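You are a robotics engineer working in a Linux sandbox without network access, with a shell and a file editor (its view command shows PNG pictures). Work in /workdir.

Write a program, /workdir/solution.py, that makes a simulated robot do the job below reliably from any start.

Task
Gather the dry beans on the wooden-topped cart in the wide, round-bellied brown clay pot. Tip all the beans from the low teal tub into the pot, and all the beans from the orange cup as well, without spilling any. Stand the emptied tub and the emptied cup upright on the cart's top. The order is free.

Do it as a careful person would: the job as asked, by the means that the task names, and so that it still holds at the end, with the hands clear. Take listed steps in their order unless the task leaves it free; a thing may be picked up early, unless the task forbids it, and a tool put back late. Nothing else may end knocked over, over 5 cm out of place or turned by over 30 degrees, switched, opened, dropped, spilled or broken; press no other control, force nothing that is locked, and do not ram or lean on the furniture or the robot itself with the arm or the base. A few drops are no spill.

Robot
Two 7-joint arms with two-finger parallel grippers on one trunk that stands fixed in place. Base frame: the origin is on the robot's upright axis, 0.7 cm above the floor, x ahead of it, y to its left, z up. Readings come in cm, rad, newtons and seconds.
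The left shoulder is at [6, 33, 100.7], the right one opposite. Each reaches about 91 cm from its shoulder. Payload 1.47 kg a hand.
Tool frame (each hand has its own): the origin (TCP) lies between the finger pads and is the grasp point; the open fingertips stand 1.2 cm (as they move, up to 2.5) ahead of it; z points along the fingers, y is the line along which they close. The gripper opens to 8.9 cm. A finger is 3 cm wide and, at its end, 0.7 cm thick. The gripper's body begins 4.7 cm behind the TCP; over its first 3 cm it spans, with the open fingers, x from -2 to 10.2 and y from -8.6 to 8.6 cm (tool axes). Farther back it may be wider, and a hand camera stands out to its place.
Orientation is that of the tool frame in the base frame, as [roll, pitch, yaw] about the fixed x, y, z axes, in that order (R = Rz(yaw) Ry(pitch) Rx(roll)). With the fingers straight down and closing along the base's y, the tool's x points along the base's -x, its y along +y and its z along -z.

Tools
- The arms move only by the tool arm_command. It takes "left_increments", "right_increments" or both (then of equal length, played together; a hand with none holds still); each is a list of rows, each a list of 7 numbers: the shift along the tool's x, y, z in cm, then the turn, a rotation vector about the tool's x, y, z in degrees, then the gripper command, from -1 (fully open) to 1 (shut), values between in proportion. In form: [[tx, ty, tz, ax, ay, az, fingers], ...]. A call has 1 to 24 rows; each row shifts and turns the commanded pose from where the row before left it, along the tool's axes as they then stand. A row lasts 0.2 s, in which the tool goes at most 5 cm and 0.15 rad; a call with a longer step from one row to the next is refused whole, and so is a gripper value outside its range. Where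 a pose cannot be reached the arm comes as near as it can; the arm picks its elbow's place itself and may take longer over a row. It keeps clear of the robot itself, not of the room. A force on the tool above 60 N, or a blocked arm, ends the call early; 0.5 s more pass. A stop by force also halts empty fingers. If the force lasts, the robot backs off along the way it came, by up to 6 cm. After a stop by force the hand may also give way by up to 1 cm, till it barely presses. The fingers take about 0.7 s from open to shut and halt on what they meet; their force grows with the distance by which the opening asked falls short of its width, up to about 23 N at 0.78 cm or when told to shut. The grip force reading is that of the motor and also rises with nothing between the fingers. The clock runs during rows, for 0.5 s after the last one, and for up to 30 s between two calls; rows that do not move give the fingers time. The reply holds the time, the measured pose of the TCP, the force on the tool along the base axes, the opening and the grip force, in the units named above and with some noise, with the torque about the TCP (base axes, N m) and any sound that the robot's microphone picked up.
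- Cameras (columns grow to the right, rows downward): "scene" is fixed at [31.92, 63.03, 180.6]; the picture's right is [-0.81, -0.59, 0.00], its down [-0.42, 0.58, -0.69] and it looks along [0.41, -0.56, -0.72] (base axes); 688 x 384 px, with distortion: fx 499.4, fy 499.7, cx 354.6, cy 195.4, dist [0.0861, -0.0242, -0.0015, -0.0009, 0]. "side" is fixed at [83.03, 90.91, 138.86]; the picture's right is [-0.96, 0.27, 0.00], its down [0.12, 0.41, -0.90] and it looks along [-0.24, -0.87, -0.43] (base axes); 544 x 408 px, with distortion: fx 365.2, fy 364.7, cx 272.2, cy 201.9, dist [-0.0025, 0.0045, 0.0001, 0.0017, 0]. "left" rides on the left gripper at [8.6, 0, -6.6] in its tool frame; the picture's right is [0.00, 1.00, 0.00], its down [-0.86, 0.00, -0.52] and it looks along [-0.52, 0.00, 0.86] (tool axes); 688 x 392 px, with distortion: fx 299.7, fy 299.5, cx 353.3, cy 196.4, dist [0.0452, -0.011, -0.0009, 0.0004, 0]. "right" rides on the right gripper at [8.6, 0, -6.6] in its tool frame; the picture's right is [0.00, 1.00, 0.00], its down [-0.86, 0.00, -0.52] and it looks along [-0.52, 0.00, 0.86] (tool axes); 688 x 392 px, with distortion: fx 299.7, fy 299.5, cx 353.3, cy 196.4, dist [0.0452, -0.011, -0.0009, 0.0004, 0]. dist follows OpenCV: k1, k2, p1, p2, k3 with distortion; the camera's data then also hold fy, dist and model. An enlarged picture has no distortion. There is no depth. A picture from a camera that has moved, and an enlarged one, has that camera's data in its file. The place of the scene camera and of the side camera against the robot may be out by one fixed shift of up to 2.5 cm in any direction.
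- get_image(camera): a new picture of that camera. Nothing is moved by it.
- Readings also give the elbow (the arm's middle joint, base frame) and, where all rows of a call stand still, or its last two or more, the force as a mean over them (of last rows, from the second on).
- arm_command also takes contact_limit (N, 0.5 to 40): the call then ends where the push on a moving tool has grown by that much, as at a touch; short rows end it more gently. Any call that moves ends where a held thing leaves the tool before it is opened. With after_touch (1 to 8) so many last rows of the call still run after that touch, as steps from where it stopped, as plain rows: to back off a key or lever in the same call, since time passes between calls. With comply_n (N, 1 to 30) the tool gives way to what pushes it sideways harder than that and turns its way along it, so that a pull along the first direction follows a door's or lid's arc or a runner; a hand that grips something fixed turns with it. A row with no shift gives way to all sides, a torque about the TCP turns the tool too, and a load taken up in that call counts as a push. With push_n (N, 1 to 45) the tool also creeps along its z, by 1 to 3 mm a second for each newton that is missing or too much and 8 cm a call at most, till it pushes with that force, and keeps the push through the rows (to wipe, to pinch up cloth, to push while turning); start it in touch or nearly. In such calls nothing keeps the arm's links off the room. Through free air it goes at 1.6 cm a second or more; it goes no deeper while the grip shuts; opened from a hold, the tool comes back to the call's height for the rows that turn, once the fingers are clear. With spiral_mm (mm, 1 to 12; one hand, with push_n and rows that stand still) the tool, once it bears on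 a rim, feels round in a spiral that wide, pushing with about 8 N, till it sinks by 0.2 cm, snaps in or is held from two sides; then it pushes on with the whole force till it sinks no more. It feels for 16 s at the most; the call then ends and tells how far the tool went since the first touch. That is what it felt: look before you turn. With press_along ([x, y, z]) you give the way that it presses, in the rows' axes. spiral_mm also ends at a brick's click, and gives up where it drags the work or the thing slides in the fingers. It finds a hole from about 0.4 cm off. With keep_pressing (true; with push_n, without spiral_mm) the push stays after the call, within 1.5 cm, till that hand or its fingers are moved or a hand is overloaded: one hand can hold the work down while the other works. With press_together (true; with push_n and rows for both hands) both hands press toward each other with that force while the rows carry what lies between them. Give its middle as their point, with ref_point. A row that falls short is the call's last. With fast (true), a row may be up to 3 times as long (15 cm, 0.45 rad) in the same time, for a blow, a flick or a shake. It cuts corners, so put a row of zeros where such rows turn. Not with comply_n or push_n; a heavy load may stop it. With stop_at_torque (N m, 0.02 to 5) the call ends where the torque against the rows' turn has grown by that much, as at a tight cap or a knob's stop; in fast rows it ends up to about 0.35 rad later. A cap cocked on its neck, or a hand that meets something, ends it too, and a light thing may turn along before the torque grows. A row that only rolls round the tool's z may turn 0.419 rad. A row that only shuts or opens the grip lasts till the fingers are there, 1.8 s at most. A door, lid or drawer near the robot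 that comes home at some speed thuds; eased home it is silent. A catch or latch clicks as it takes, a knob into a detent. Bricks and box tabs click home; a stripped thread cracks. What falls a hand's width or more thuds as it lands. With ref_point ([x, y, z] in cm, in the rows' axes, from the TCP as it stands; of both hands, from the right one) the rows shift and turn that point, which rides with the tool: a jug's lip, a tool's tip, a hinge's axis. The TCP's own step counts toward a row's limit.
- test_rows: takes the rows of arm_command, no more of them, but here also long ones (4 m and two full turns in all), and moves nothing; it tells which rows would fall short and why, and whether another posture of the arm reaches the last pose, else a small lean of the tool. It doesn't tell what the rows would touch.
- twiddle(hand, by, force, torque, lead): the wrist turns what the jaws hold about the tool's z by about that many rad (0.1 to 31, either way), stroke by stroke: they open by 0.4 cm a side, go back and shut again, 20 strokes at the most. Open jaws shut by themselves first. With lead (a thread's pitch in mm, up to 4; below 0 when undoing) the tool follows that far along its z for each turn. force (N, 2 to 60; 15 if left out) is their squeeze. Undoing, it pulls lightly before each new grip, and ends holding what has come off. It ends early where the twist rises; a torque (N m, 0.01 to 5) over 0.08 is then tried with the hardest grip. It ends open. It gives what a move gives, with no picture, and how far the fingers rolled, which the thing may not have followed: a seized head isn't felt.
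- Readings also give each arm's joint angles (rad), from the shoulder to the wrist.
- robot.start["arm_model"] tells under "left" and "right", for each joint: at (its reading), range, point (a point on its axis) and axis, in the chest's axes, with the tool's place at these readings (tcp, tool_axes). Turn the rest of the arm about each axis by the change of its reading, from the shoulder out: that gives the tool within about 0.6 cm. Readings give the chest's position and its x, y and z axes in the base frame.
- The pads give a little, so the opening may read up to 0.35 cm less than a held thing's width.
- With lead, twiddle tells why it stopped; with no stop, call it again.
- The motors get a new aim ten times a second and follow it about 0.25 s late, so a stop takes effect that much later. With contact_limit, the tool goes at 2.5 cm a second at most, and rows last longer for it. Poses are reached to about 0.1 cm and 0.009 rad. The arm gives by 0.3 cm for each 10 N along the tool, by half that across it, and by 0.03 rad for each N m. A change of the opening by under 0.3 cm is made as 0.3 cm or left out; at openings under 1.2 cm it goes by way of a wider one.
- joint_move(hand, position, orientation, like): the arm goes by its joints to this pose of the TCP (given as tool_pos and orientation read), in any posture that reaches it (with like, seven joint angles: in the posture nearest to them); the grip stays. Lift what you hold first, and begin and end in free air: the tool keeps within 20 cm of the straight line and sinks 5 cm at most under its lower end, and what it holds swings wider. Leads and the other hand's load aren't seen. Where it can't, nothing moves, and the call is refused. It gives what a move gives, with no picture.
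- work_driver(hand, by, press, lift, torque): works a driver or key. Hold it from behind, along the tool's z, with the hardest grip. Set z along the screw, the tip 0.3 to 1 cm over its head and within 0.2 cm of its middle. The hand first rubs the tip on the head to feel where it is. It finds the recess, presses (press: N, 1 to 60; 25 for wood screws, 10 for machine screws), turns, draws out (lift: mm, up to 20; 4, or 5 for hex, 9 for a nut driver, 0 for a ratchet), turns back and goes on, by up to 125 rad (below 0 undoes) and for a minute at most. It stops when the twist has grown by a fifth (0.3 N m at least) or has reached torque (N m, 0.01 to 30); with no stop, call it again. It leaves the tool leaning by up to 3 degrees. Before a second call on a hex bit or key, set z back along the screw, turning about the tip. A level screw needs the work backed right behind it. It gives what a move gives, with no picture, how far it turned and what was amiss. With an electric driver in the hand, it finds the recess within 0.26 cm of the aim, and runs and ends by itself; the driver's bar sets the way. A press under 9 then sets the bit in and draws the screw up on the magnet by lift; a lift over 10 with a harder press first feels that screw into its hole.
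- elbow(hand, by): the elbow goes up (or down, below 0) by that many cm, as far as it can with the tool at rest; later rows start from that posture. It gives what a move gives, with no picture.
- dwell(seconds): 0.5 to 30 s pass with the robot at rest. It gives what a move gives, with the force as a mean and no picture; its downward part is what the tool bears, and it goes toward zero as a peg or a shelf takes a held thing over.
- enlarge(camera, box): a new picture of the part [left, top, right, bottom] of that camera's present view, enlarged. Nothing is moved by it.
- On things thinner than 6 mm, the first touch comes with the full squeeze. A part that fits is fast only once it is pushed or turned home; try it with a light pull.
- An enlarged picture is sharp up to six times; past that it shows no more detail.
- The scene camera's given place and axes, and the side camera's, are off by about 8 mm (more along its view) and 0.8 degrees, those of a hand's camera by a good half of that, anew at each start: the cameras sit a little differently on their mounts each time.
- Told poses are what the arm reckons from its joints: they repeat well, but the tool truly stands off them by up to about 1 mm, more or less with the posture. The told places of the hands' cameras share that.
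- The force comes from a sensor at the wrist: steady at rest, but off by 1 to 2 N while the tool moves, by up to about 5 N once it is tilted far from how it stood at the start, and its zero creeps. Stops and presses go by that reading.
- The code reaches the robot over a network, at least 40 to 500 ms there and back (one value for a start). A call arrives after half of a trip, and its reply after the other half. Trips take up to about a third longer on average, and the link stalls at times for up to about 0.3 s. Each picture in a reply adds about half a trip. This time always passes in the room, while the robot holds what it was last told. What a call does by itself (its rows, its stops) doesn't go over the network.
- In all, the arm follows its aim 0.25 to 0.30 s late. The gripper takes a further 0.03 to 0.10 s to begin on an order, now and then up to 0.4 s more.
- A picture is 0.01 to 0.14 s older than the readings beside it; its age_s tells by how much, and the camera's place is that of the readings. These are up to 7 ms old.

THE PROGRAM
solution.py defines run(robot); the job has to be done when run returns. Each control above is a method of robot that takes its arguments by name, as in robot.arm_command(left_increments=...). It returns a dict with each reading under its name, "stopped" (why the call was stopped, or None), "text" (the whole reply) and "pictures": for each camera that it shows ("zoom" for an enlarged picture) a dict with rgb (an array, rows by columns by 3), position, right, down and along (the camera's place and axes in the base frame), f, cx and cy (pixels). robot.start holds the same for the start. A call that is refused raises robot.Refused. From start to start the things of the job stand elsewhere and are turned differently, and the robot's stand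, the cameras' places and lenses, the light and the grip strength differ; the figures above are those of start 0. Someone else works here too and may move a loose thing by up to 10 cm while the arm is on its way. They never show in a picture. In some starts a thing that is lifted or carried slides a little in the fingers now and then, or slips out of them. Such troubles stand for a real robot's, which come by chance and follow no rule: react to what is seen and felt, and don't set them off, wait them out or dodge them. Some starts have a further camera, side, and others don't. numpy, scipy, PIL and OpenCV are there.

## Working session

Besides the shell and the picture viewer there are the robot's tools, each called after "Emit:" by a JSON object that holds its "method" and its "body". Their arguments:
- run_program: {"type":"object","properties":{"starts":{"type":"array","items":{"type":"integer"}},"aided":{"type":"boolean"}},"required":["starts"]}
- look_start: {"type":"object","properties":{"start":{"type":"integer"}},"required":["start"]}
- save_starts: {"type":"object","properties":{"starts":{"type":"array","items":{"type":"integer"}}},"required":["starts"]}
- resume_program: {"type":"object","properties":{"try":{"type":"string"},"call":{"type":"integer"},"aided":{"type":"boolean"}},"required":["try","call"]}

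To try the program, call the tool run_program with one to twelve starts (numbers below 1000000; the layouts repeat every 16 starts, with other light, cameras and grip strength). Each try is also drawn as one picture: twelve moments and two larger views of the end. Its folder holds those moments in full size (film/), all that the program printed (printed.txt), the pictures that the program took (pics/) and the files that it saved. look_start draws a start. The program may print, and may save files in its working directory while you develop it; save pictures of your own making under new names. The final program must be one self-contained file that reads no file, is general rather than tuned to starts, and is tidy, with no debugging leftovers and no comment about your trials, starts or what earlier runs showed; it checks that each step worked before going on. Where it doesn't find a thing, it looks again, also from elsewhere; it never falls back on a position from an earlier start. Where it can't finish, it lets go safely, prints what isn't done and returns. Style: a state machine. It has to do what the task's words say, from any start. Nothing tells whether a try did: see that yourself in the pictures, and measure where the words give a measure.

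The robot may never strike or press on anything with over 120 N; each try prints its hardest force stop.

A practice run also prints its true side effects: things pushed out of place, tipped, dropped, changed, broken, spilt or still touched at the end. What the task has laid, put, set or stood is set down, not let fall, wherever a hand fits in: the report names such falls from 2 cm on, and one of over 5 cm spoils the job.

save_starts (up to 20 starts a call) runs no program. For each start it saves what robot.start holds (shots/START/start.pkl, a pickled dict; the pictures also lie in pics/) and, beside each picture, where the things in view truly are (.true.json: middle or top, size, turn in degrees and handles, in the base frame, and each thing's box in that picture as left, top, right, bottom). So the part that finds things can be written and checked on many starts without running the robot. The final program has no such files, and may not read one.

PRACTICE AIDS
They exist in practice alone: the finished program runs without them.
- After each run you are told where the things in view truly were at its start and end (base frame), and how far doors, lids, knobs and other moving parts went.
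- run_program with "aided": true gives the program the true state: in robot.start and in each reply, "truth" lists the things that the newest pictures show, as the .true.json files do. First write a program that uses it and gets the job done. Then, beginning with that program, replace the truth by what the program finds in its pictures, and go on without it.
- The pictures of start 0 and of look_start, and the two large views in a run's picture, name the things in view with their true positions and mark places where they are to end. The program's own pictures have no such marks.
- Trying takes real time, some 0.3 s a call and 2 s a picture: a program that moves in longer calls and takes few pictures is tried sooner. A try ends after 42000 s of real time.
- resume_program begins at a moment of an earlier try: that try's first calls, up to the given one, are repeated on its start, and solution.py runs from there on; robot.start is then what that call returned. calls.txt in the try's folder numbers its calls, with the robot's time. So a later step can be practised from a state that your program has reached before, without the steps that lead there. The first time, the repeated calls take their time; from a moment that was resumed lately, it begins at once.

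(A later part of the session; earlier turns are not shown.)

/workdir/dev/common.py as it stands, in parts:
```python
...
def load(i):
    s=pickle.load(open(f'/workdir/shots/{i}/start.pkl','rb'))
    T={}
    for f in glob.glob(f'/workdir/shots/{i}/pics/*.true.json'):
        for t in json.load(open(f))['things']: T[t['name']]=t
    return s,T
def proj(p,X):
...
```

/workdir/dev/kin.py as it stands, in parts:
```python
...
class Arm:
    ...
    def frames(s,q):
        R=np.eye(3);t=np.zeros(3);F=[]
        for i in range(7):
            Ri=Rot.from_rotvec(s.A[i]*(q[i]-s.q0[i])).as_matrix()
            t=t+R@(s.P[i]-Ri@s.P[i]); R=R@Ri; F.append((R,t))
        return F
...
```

Emit:
{"method": "run_program", "body": {"starts": [14,11,8,9], "aided": true}}

```text
start 14: the program ran to its end; ended at 4 s after 12 calls; force stops 0; side effects: none; picture: runs/004_start14/film.png
truly, at the start (base frame, cm): bean cup middle [35.0, -6.8, 88.2], turned 105.0 degrees; clay pot middle [58.0, -2.5, 91.2], turned -126.0 degrees; white cart top top [71.0, -22.5, 84.7], turned -46.0 degrees; small tub middle [68.5, -28.4, 86.8], turned -2.0 degrees
truly, at the end (base frame, cm): bean cup middle [35.0, -6.8, 88.2], turned 105.0 degrees; clay pot middle [58.0, -2.5, 91.2], turned -126.0 degrees; white cart top top [71.0, -22.5, 84.7], turned -46.0 degrees; small tub middle [68.5, -28.4, 86.8], turned -2.0 degrees

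start 11: the program ran to its end; ended at 2 s after 12 calls; force stops 0; side effects: none; picture: runs/004_start11/film.png
truly, at the start (base frame, cm): bean cup middle [62.3, 6.7, 88.6], turned -104.0 degrees; clay pot middle [71.5, -17.6, 91.6], turned 142.0 degrees; small tub middle [92.0, -27.5, 87.2], turned 118.0 degrees
truly, at the end (base frame, cm): bean cup middle [62.3, 6.7, 88.6], turned -104.0 degrees; clay pot middle [71.5, -17.6, 91.6], turned 142.0 degrees; small tub middle [92.0, -27.5, 87.2], turned 118.0 degrees

start 8: the program ran to its end; ended at 5 s after 12 calls; force stops 0; side effects: none; picture: runs/004_start8/film.png
truly, at the start (base frame, cm): bean cup middle [87.8, 27.5, 90.1], turned -13.0 degrees; clay pot middle [68.6, 3.2, 93.1], turned -73.0 degrees; white cart top top [76.7, -13.6, 86.6], turned -84.0 degrees; small tub middle [92.1, -35.0, 88.7], turned 116.0 degrees
truly, at the end (base frame, cm): bean cup middle [87.8, 27.5, 90.1], turned -13.0 degrees; clay pot middle [68.6, 3.2, 93.1], turned -73.0 degrees; white cart top top [76.7, -13.6, 86.6], turned -84.0 degrees; small tub middle [92.1, -35.0, 88.7], turned 116.0 degrees

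start 9: the program ran to its end; ended at 4 s after 12 calls; force stops 0; side effects: none; picture: runs/004_start9/film.png
truly, at the start (base frame, cm): bean cup middle [55.8, -21.6, 88.3], turned 149.0 degrees; clay pot middle [75.0, -13.0, 91.3], turned 161.0 degrees; white cart top top [73.2, -26.3, 84.8], turned -50.0 degrees; small tub middle [80.1, -38.1, 86.9], turned 103.0 degrees
truly, at the end (base frame, cm): bean cup middle [55.8, -21.6, 88.3], turned 149.0 degrees; clay pot middle [75.0, -13.0, 91.3], turned 161.0 degrees; white cart top top [73.2, -26.3, 84.8], turned -50.0 degrees; small tub middle [80.1, -38.1, 86.9], turned 103.0 degrees
```

```bash
cd /workdir/dev && cat > t3.py <<'EOF'
from common import *
rows=[]
for i in (14,11,8,9):
    L=pickle.load(open(f'../runs/004_start{i}/log.pkl','rb'))
    row=[]
    for t,r in L[:3]:
        p=r['pictures']['zoom']; im=p['rgb']; im=(255*(im/255.)**.7).astype(np.uint8)
        d=np.array(r['X'])-p['position']; print(i,im.shape,'elev',np.degrees(np.arcsin(-d[2]/np.linalg.norm(d))).round(),'px/cm',p['f']/(d@p['along']))
        c=np.zeros((370,544,3),np.uint8); c[:min(370,im.shape[0]),:min(544,im.shape[1])]=im[:370,:544]; row.append(c)
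    rows.append(np.hstack(row))
Image.fromarray(np.vstack(rows)).save('../pics/a.png')
EOF
python3 t3.py
```

```text
14 (410, 544, 3) elev 24.0 px/cm 30.130188837725044
14 (410, 544, 3) elev 24.0 px/cm 30.29380501239884
14 (410, 544, 3) elev 19.0 px/cm 13.845378527841095
11 (410, 544, 3) elev 31.0 px/cm 30.111662246788182
11 (410, 544, 3) elev 27.0 px/cm 30.48025264088598
11 (410, 544, 3) elev 30.0 px/cm 13.981404563479915
8 (410, 544, 3) elev 20.0 px/cm 30.19898461670778
8 (410, 544, 3) elev 35.0 px/cm 30.191729854741006
8 (410, 544, 3) elev 27.0 px/cm 13.97205173777645
9 (410, 544, 3) elev 85.0 px/cm 30.231957120776077
9 (410, 544, 3) elev 77.0 px/cm 30.220702176809265
9 (410, 544, 3) elev 82.0 px/cm 13.94501014169837
```

View /workdir/pics/a.png

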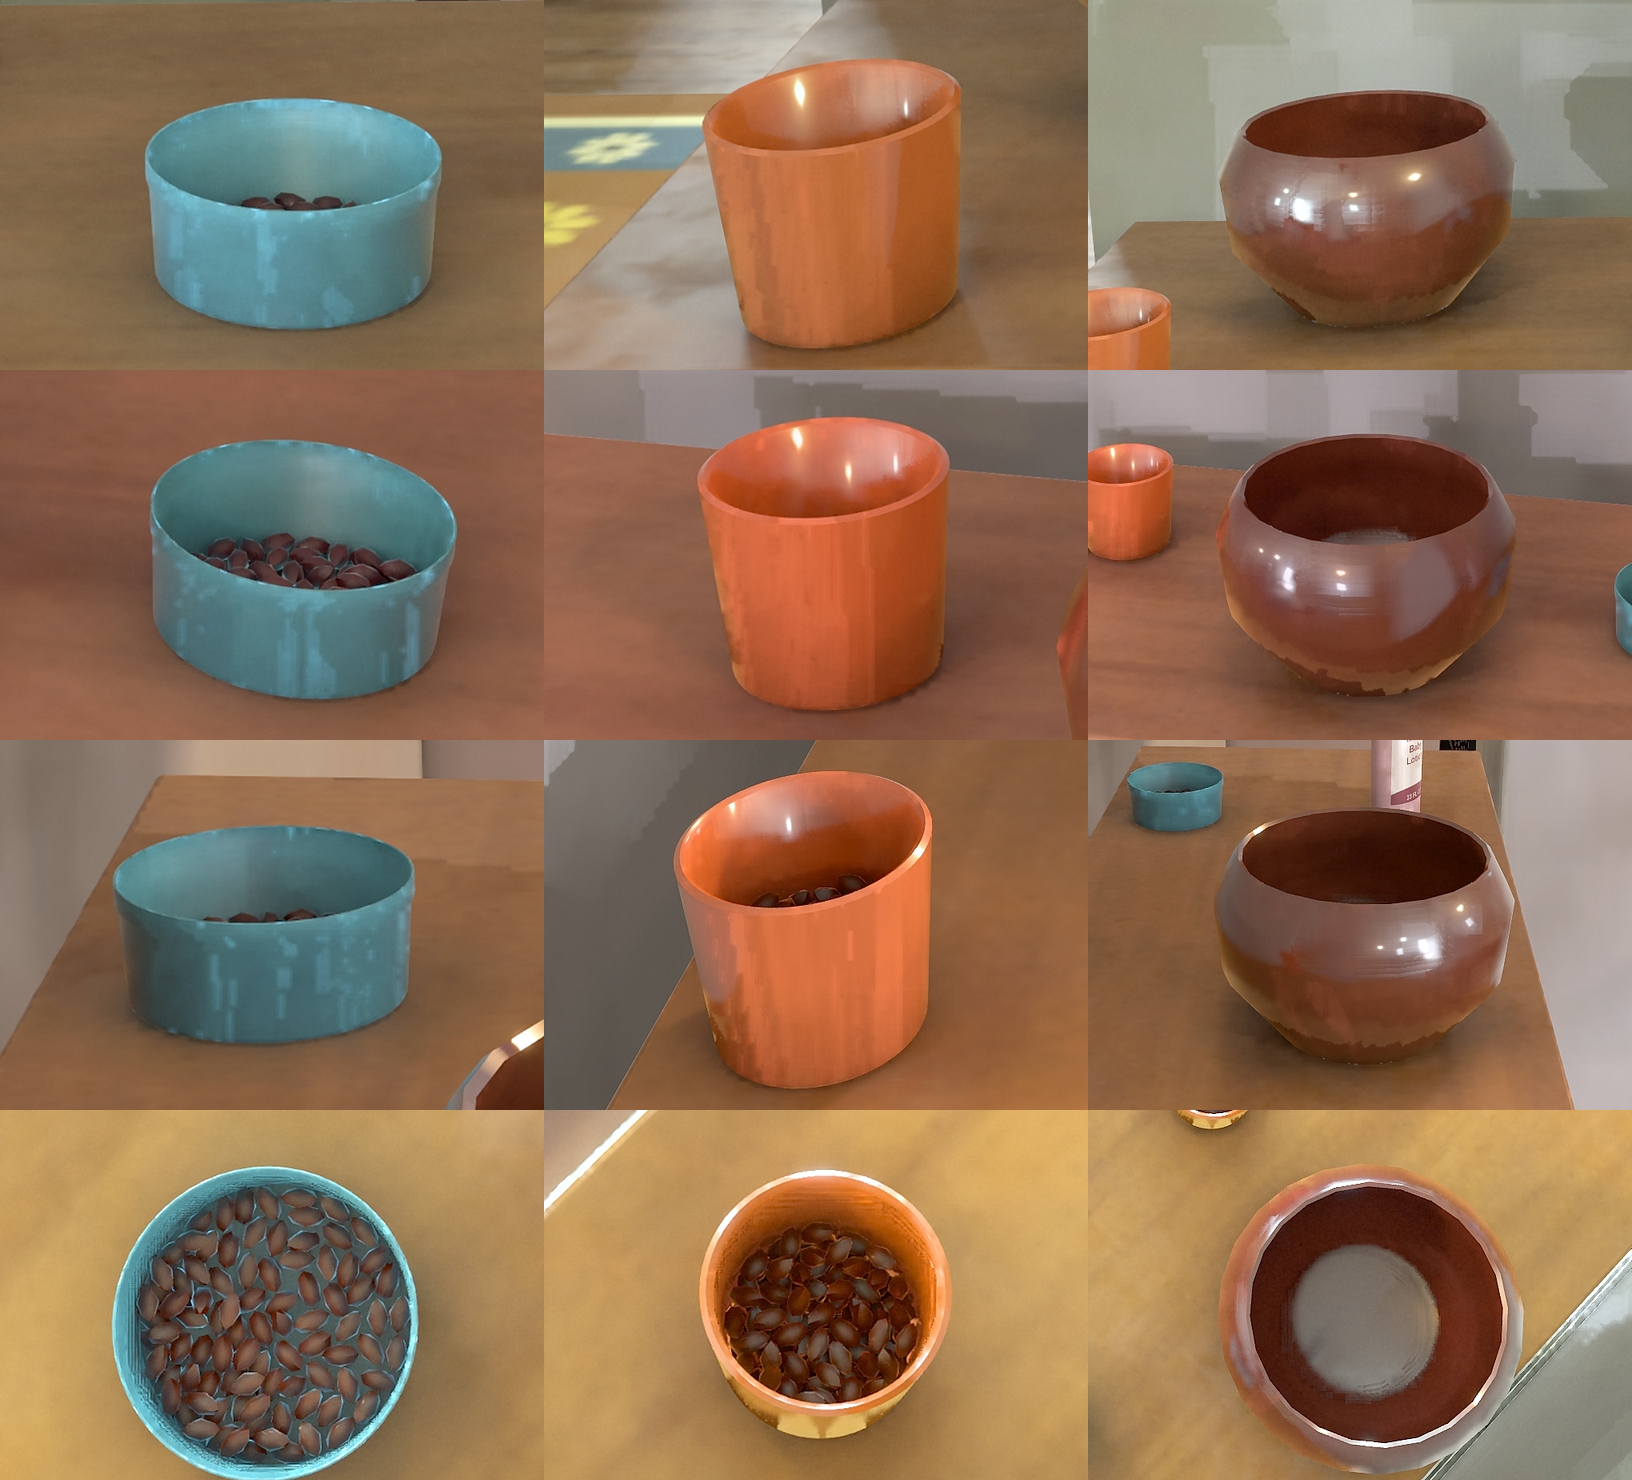

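```bash
cd /workdir/dev && cat > t4.py <<'EOF'
from common import *; from kin import *
# link, x,y,z,r at the zero pose, from the shoulder
S=[(0,0,0,-20,5.5),(0,0,0,-11,5.5),(1,0,4,0,5.5),(2,0,-5,0,5.5),(2,0,-5,8,5.5),(2,0,0,15,5.5),(3,0,0,22,5.5),(3,5.25,-3,29.3,5.5),
(4,5.25,4.5,29.3,5.2),(4,1,3,36,5),(4,-2.5,0,41,5),(5,-2.5,0,47,4.8),(5,-2.5,4,55,4.5),(5,-2.5,7,63.5,4.8),(6,-2.5,-1,63.5,5),(6,-10.1,0,63,5),(6,-10.1,0,69,4.5)]
S=np.array(S)
s,T=load(6); out=[]
L=pickle.load(open('../runs/003_start6/log.pkl','rb'))
pics=[r for t,r in L if t=='pic']
def draw(s,r,p):
    im=cv2.resize(np.array(p['rgb']),None,fx=1.4,fy=1.4)
    for h in ('left','right'):
        a=Arm(s,h); F0=a.frames(np.zeros(7)); F=a.frames(r[h+'_joint angles'])
        for k,(l,x,y,z,rad) in enumerate(S):
            X=a.P[0]+[x,y,z]; l=int(l)
            if l: X=F[l-1][0]@(F0[l-1][0].T@(X-F0[l-1][1]))+F[l-1][1]
            u=proj(p,X[None])[0]*1.4; d=(X-p['position'])@p['along']
            if d>5 and abs(u).max()<3000: cv2.circle(im,(int(u[0]),int(u[1])),int(1.4*rad*p['f']/d),[(255,0,0),(0,200,0),(0,0,255),(255,0,255),(255,255,0),(0,255,255),(255,128,0)][l],1)
    c=np.zeros((570,800,3),np.uint8); w=min(800,im.shape[1]); hh=min(570,im.shape[0]); c[:hh,:w]=im[:hh,:w] if p is not pics[4]['pictures']['left'] else im[:hh,-w:]
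    return c
for k in (2,5,4): out.append(draw(s,pics[k],list(pics[k]['pictures'].values())[0]))
for i in (14,9,15):
    s,T=load(i); out.append(draw(s,s,s['pictures']['scene']))
Image.fromarray(np.vstack([np.hstack(out[k:k+2]) for k in range(0,6,2)])).save('../pics/a.png')
EOF
python3 t4.py
```

```text
(no output)
```

View /workdir/pics/a.png

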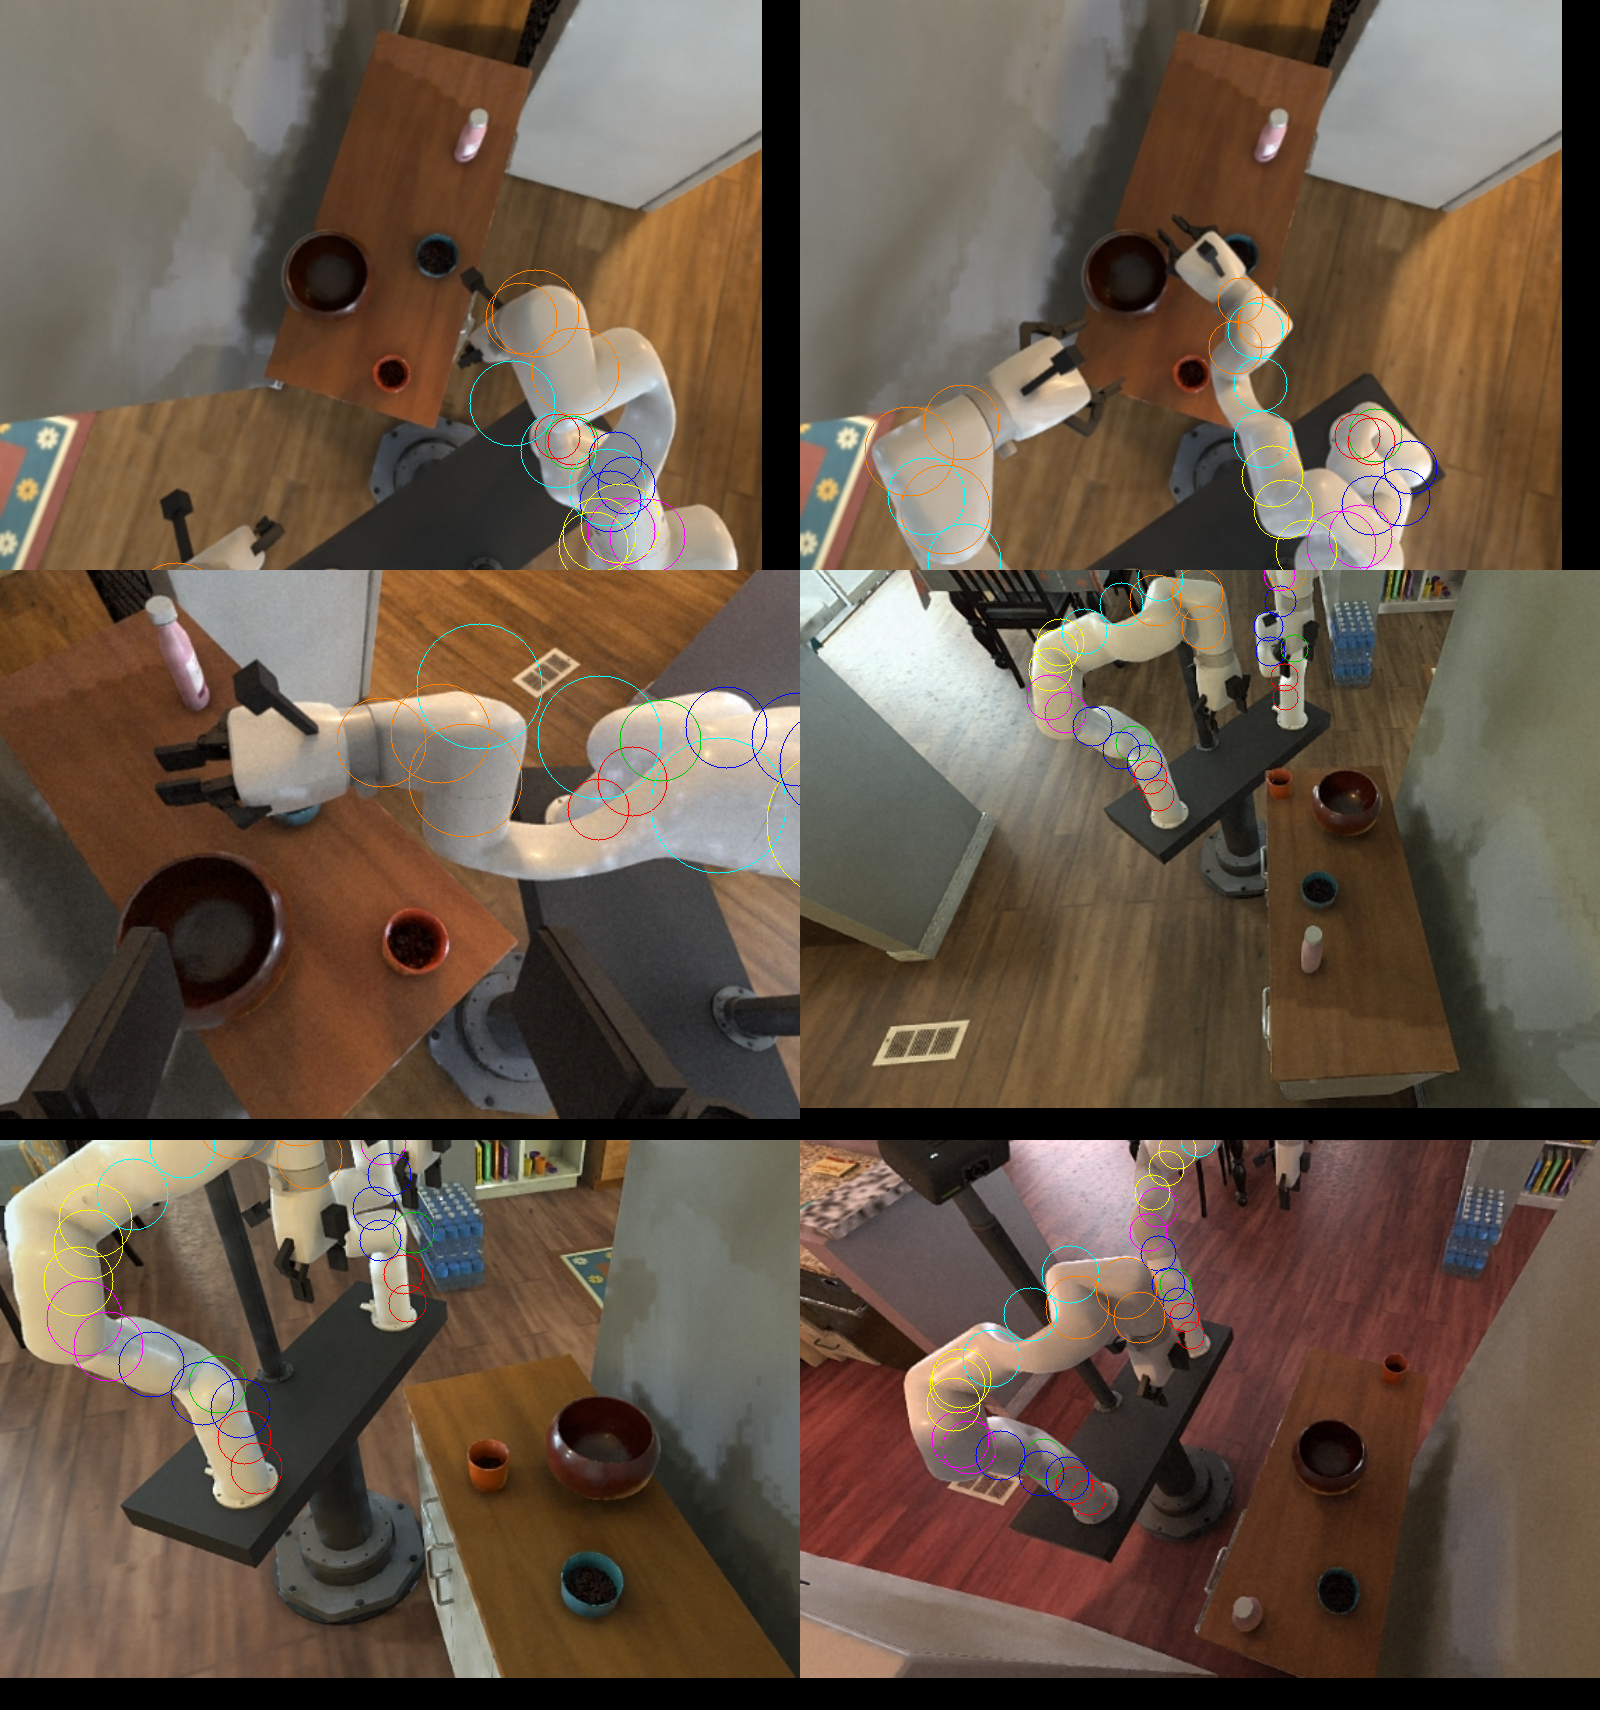

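```bash
cd /workdir/dev && python3 - <<'EOF'
s=open('t4.py').read()
a=s.index('S=[');b=s.index('S=np.array')
s=s[:a]+'''S=[(0,0,0,-20,5.5),(0,0,0,-11,5.5),(1,0,0,-1,6),(2,0,8,0,5.7),(2,0,7,8,5.7),(2,0,1,14,5.7),(3,0,0,21,5.5),(3,5.25,-1,29.3,5.7),
(4,5.25,-7.5,29.3,5.7),(4,0,-6,36,5.7),(4,-2.5,-1,40,5.7),(5,-2.5,0,46,5),(5,-2.5,-4,51,4.5),(5,-2.5,-7.5,57,4),(5,-2.5,-6.5,63.5,5),(6,-2.5,-0.5,63.5,5.3),(6,-10.1,0,62,5.3),(6,-9.5,0,68,4.8)]
'''+s[b:]
open('t4.py','w').write(s)
EOF
python3 t4.py
```

```text
(no output)
```

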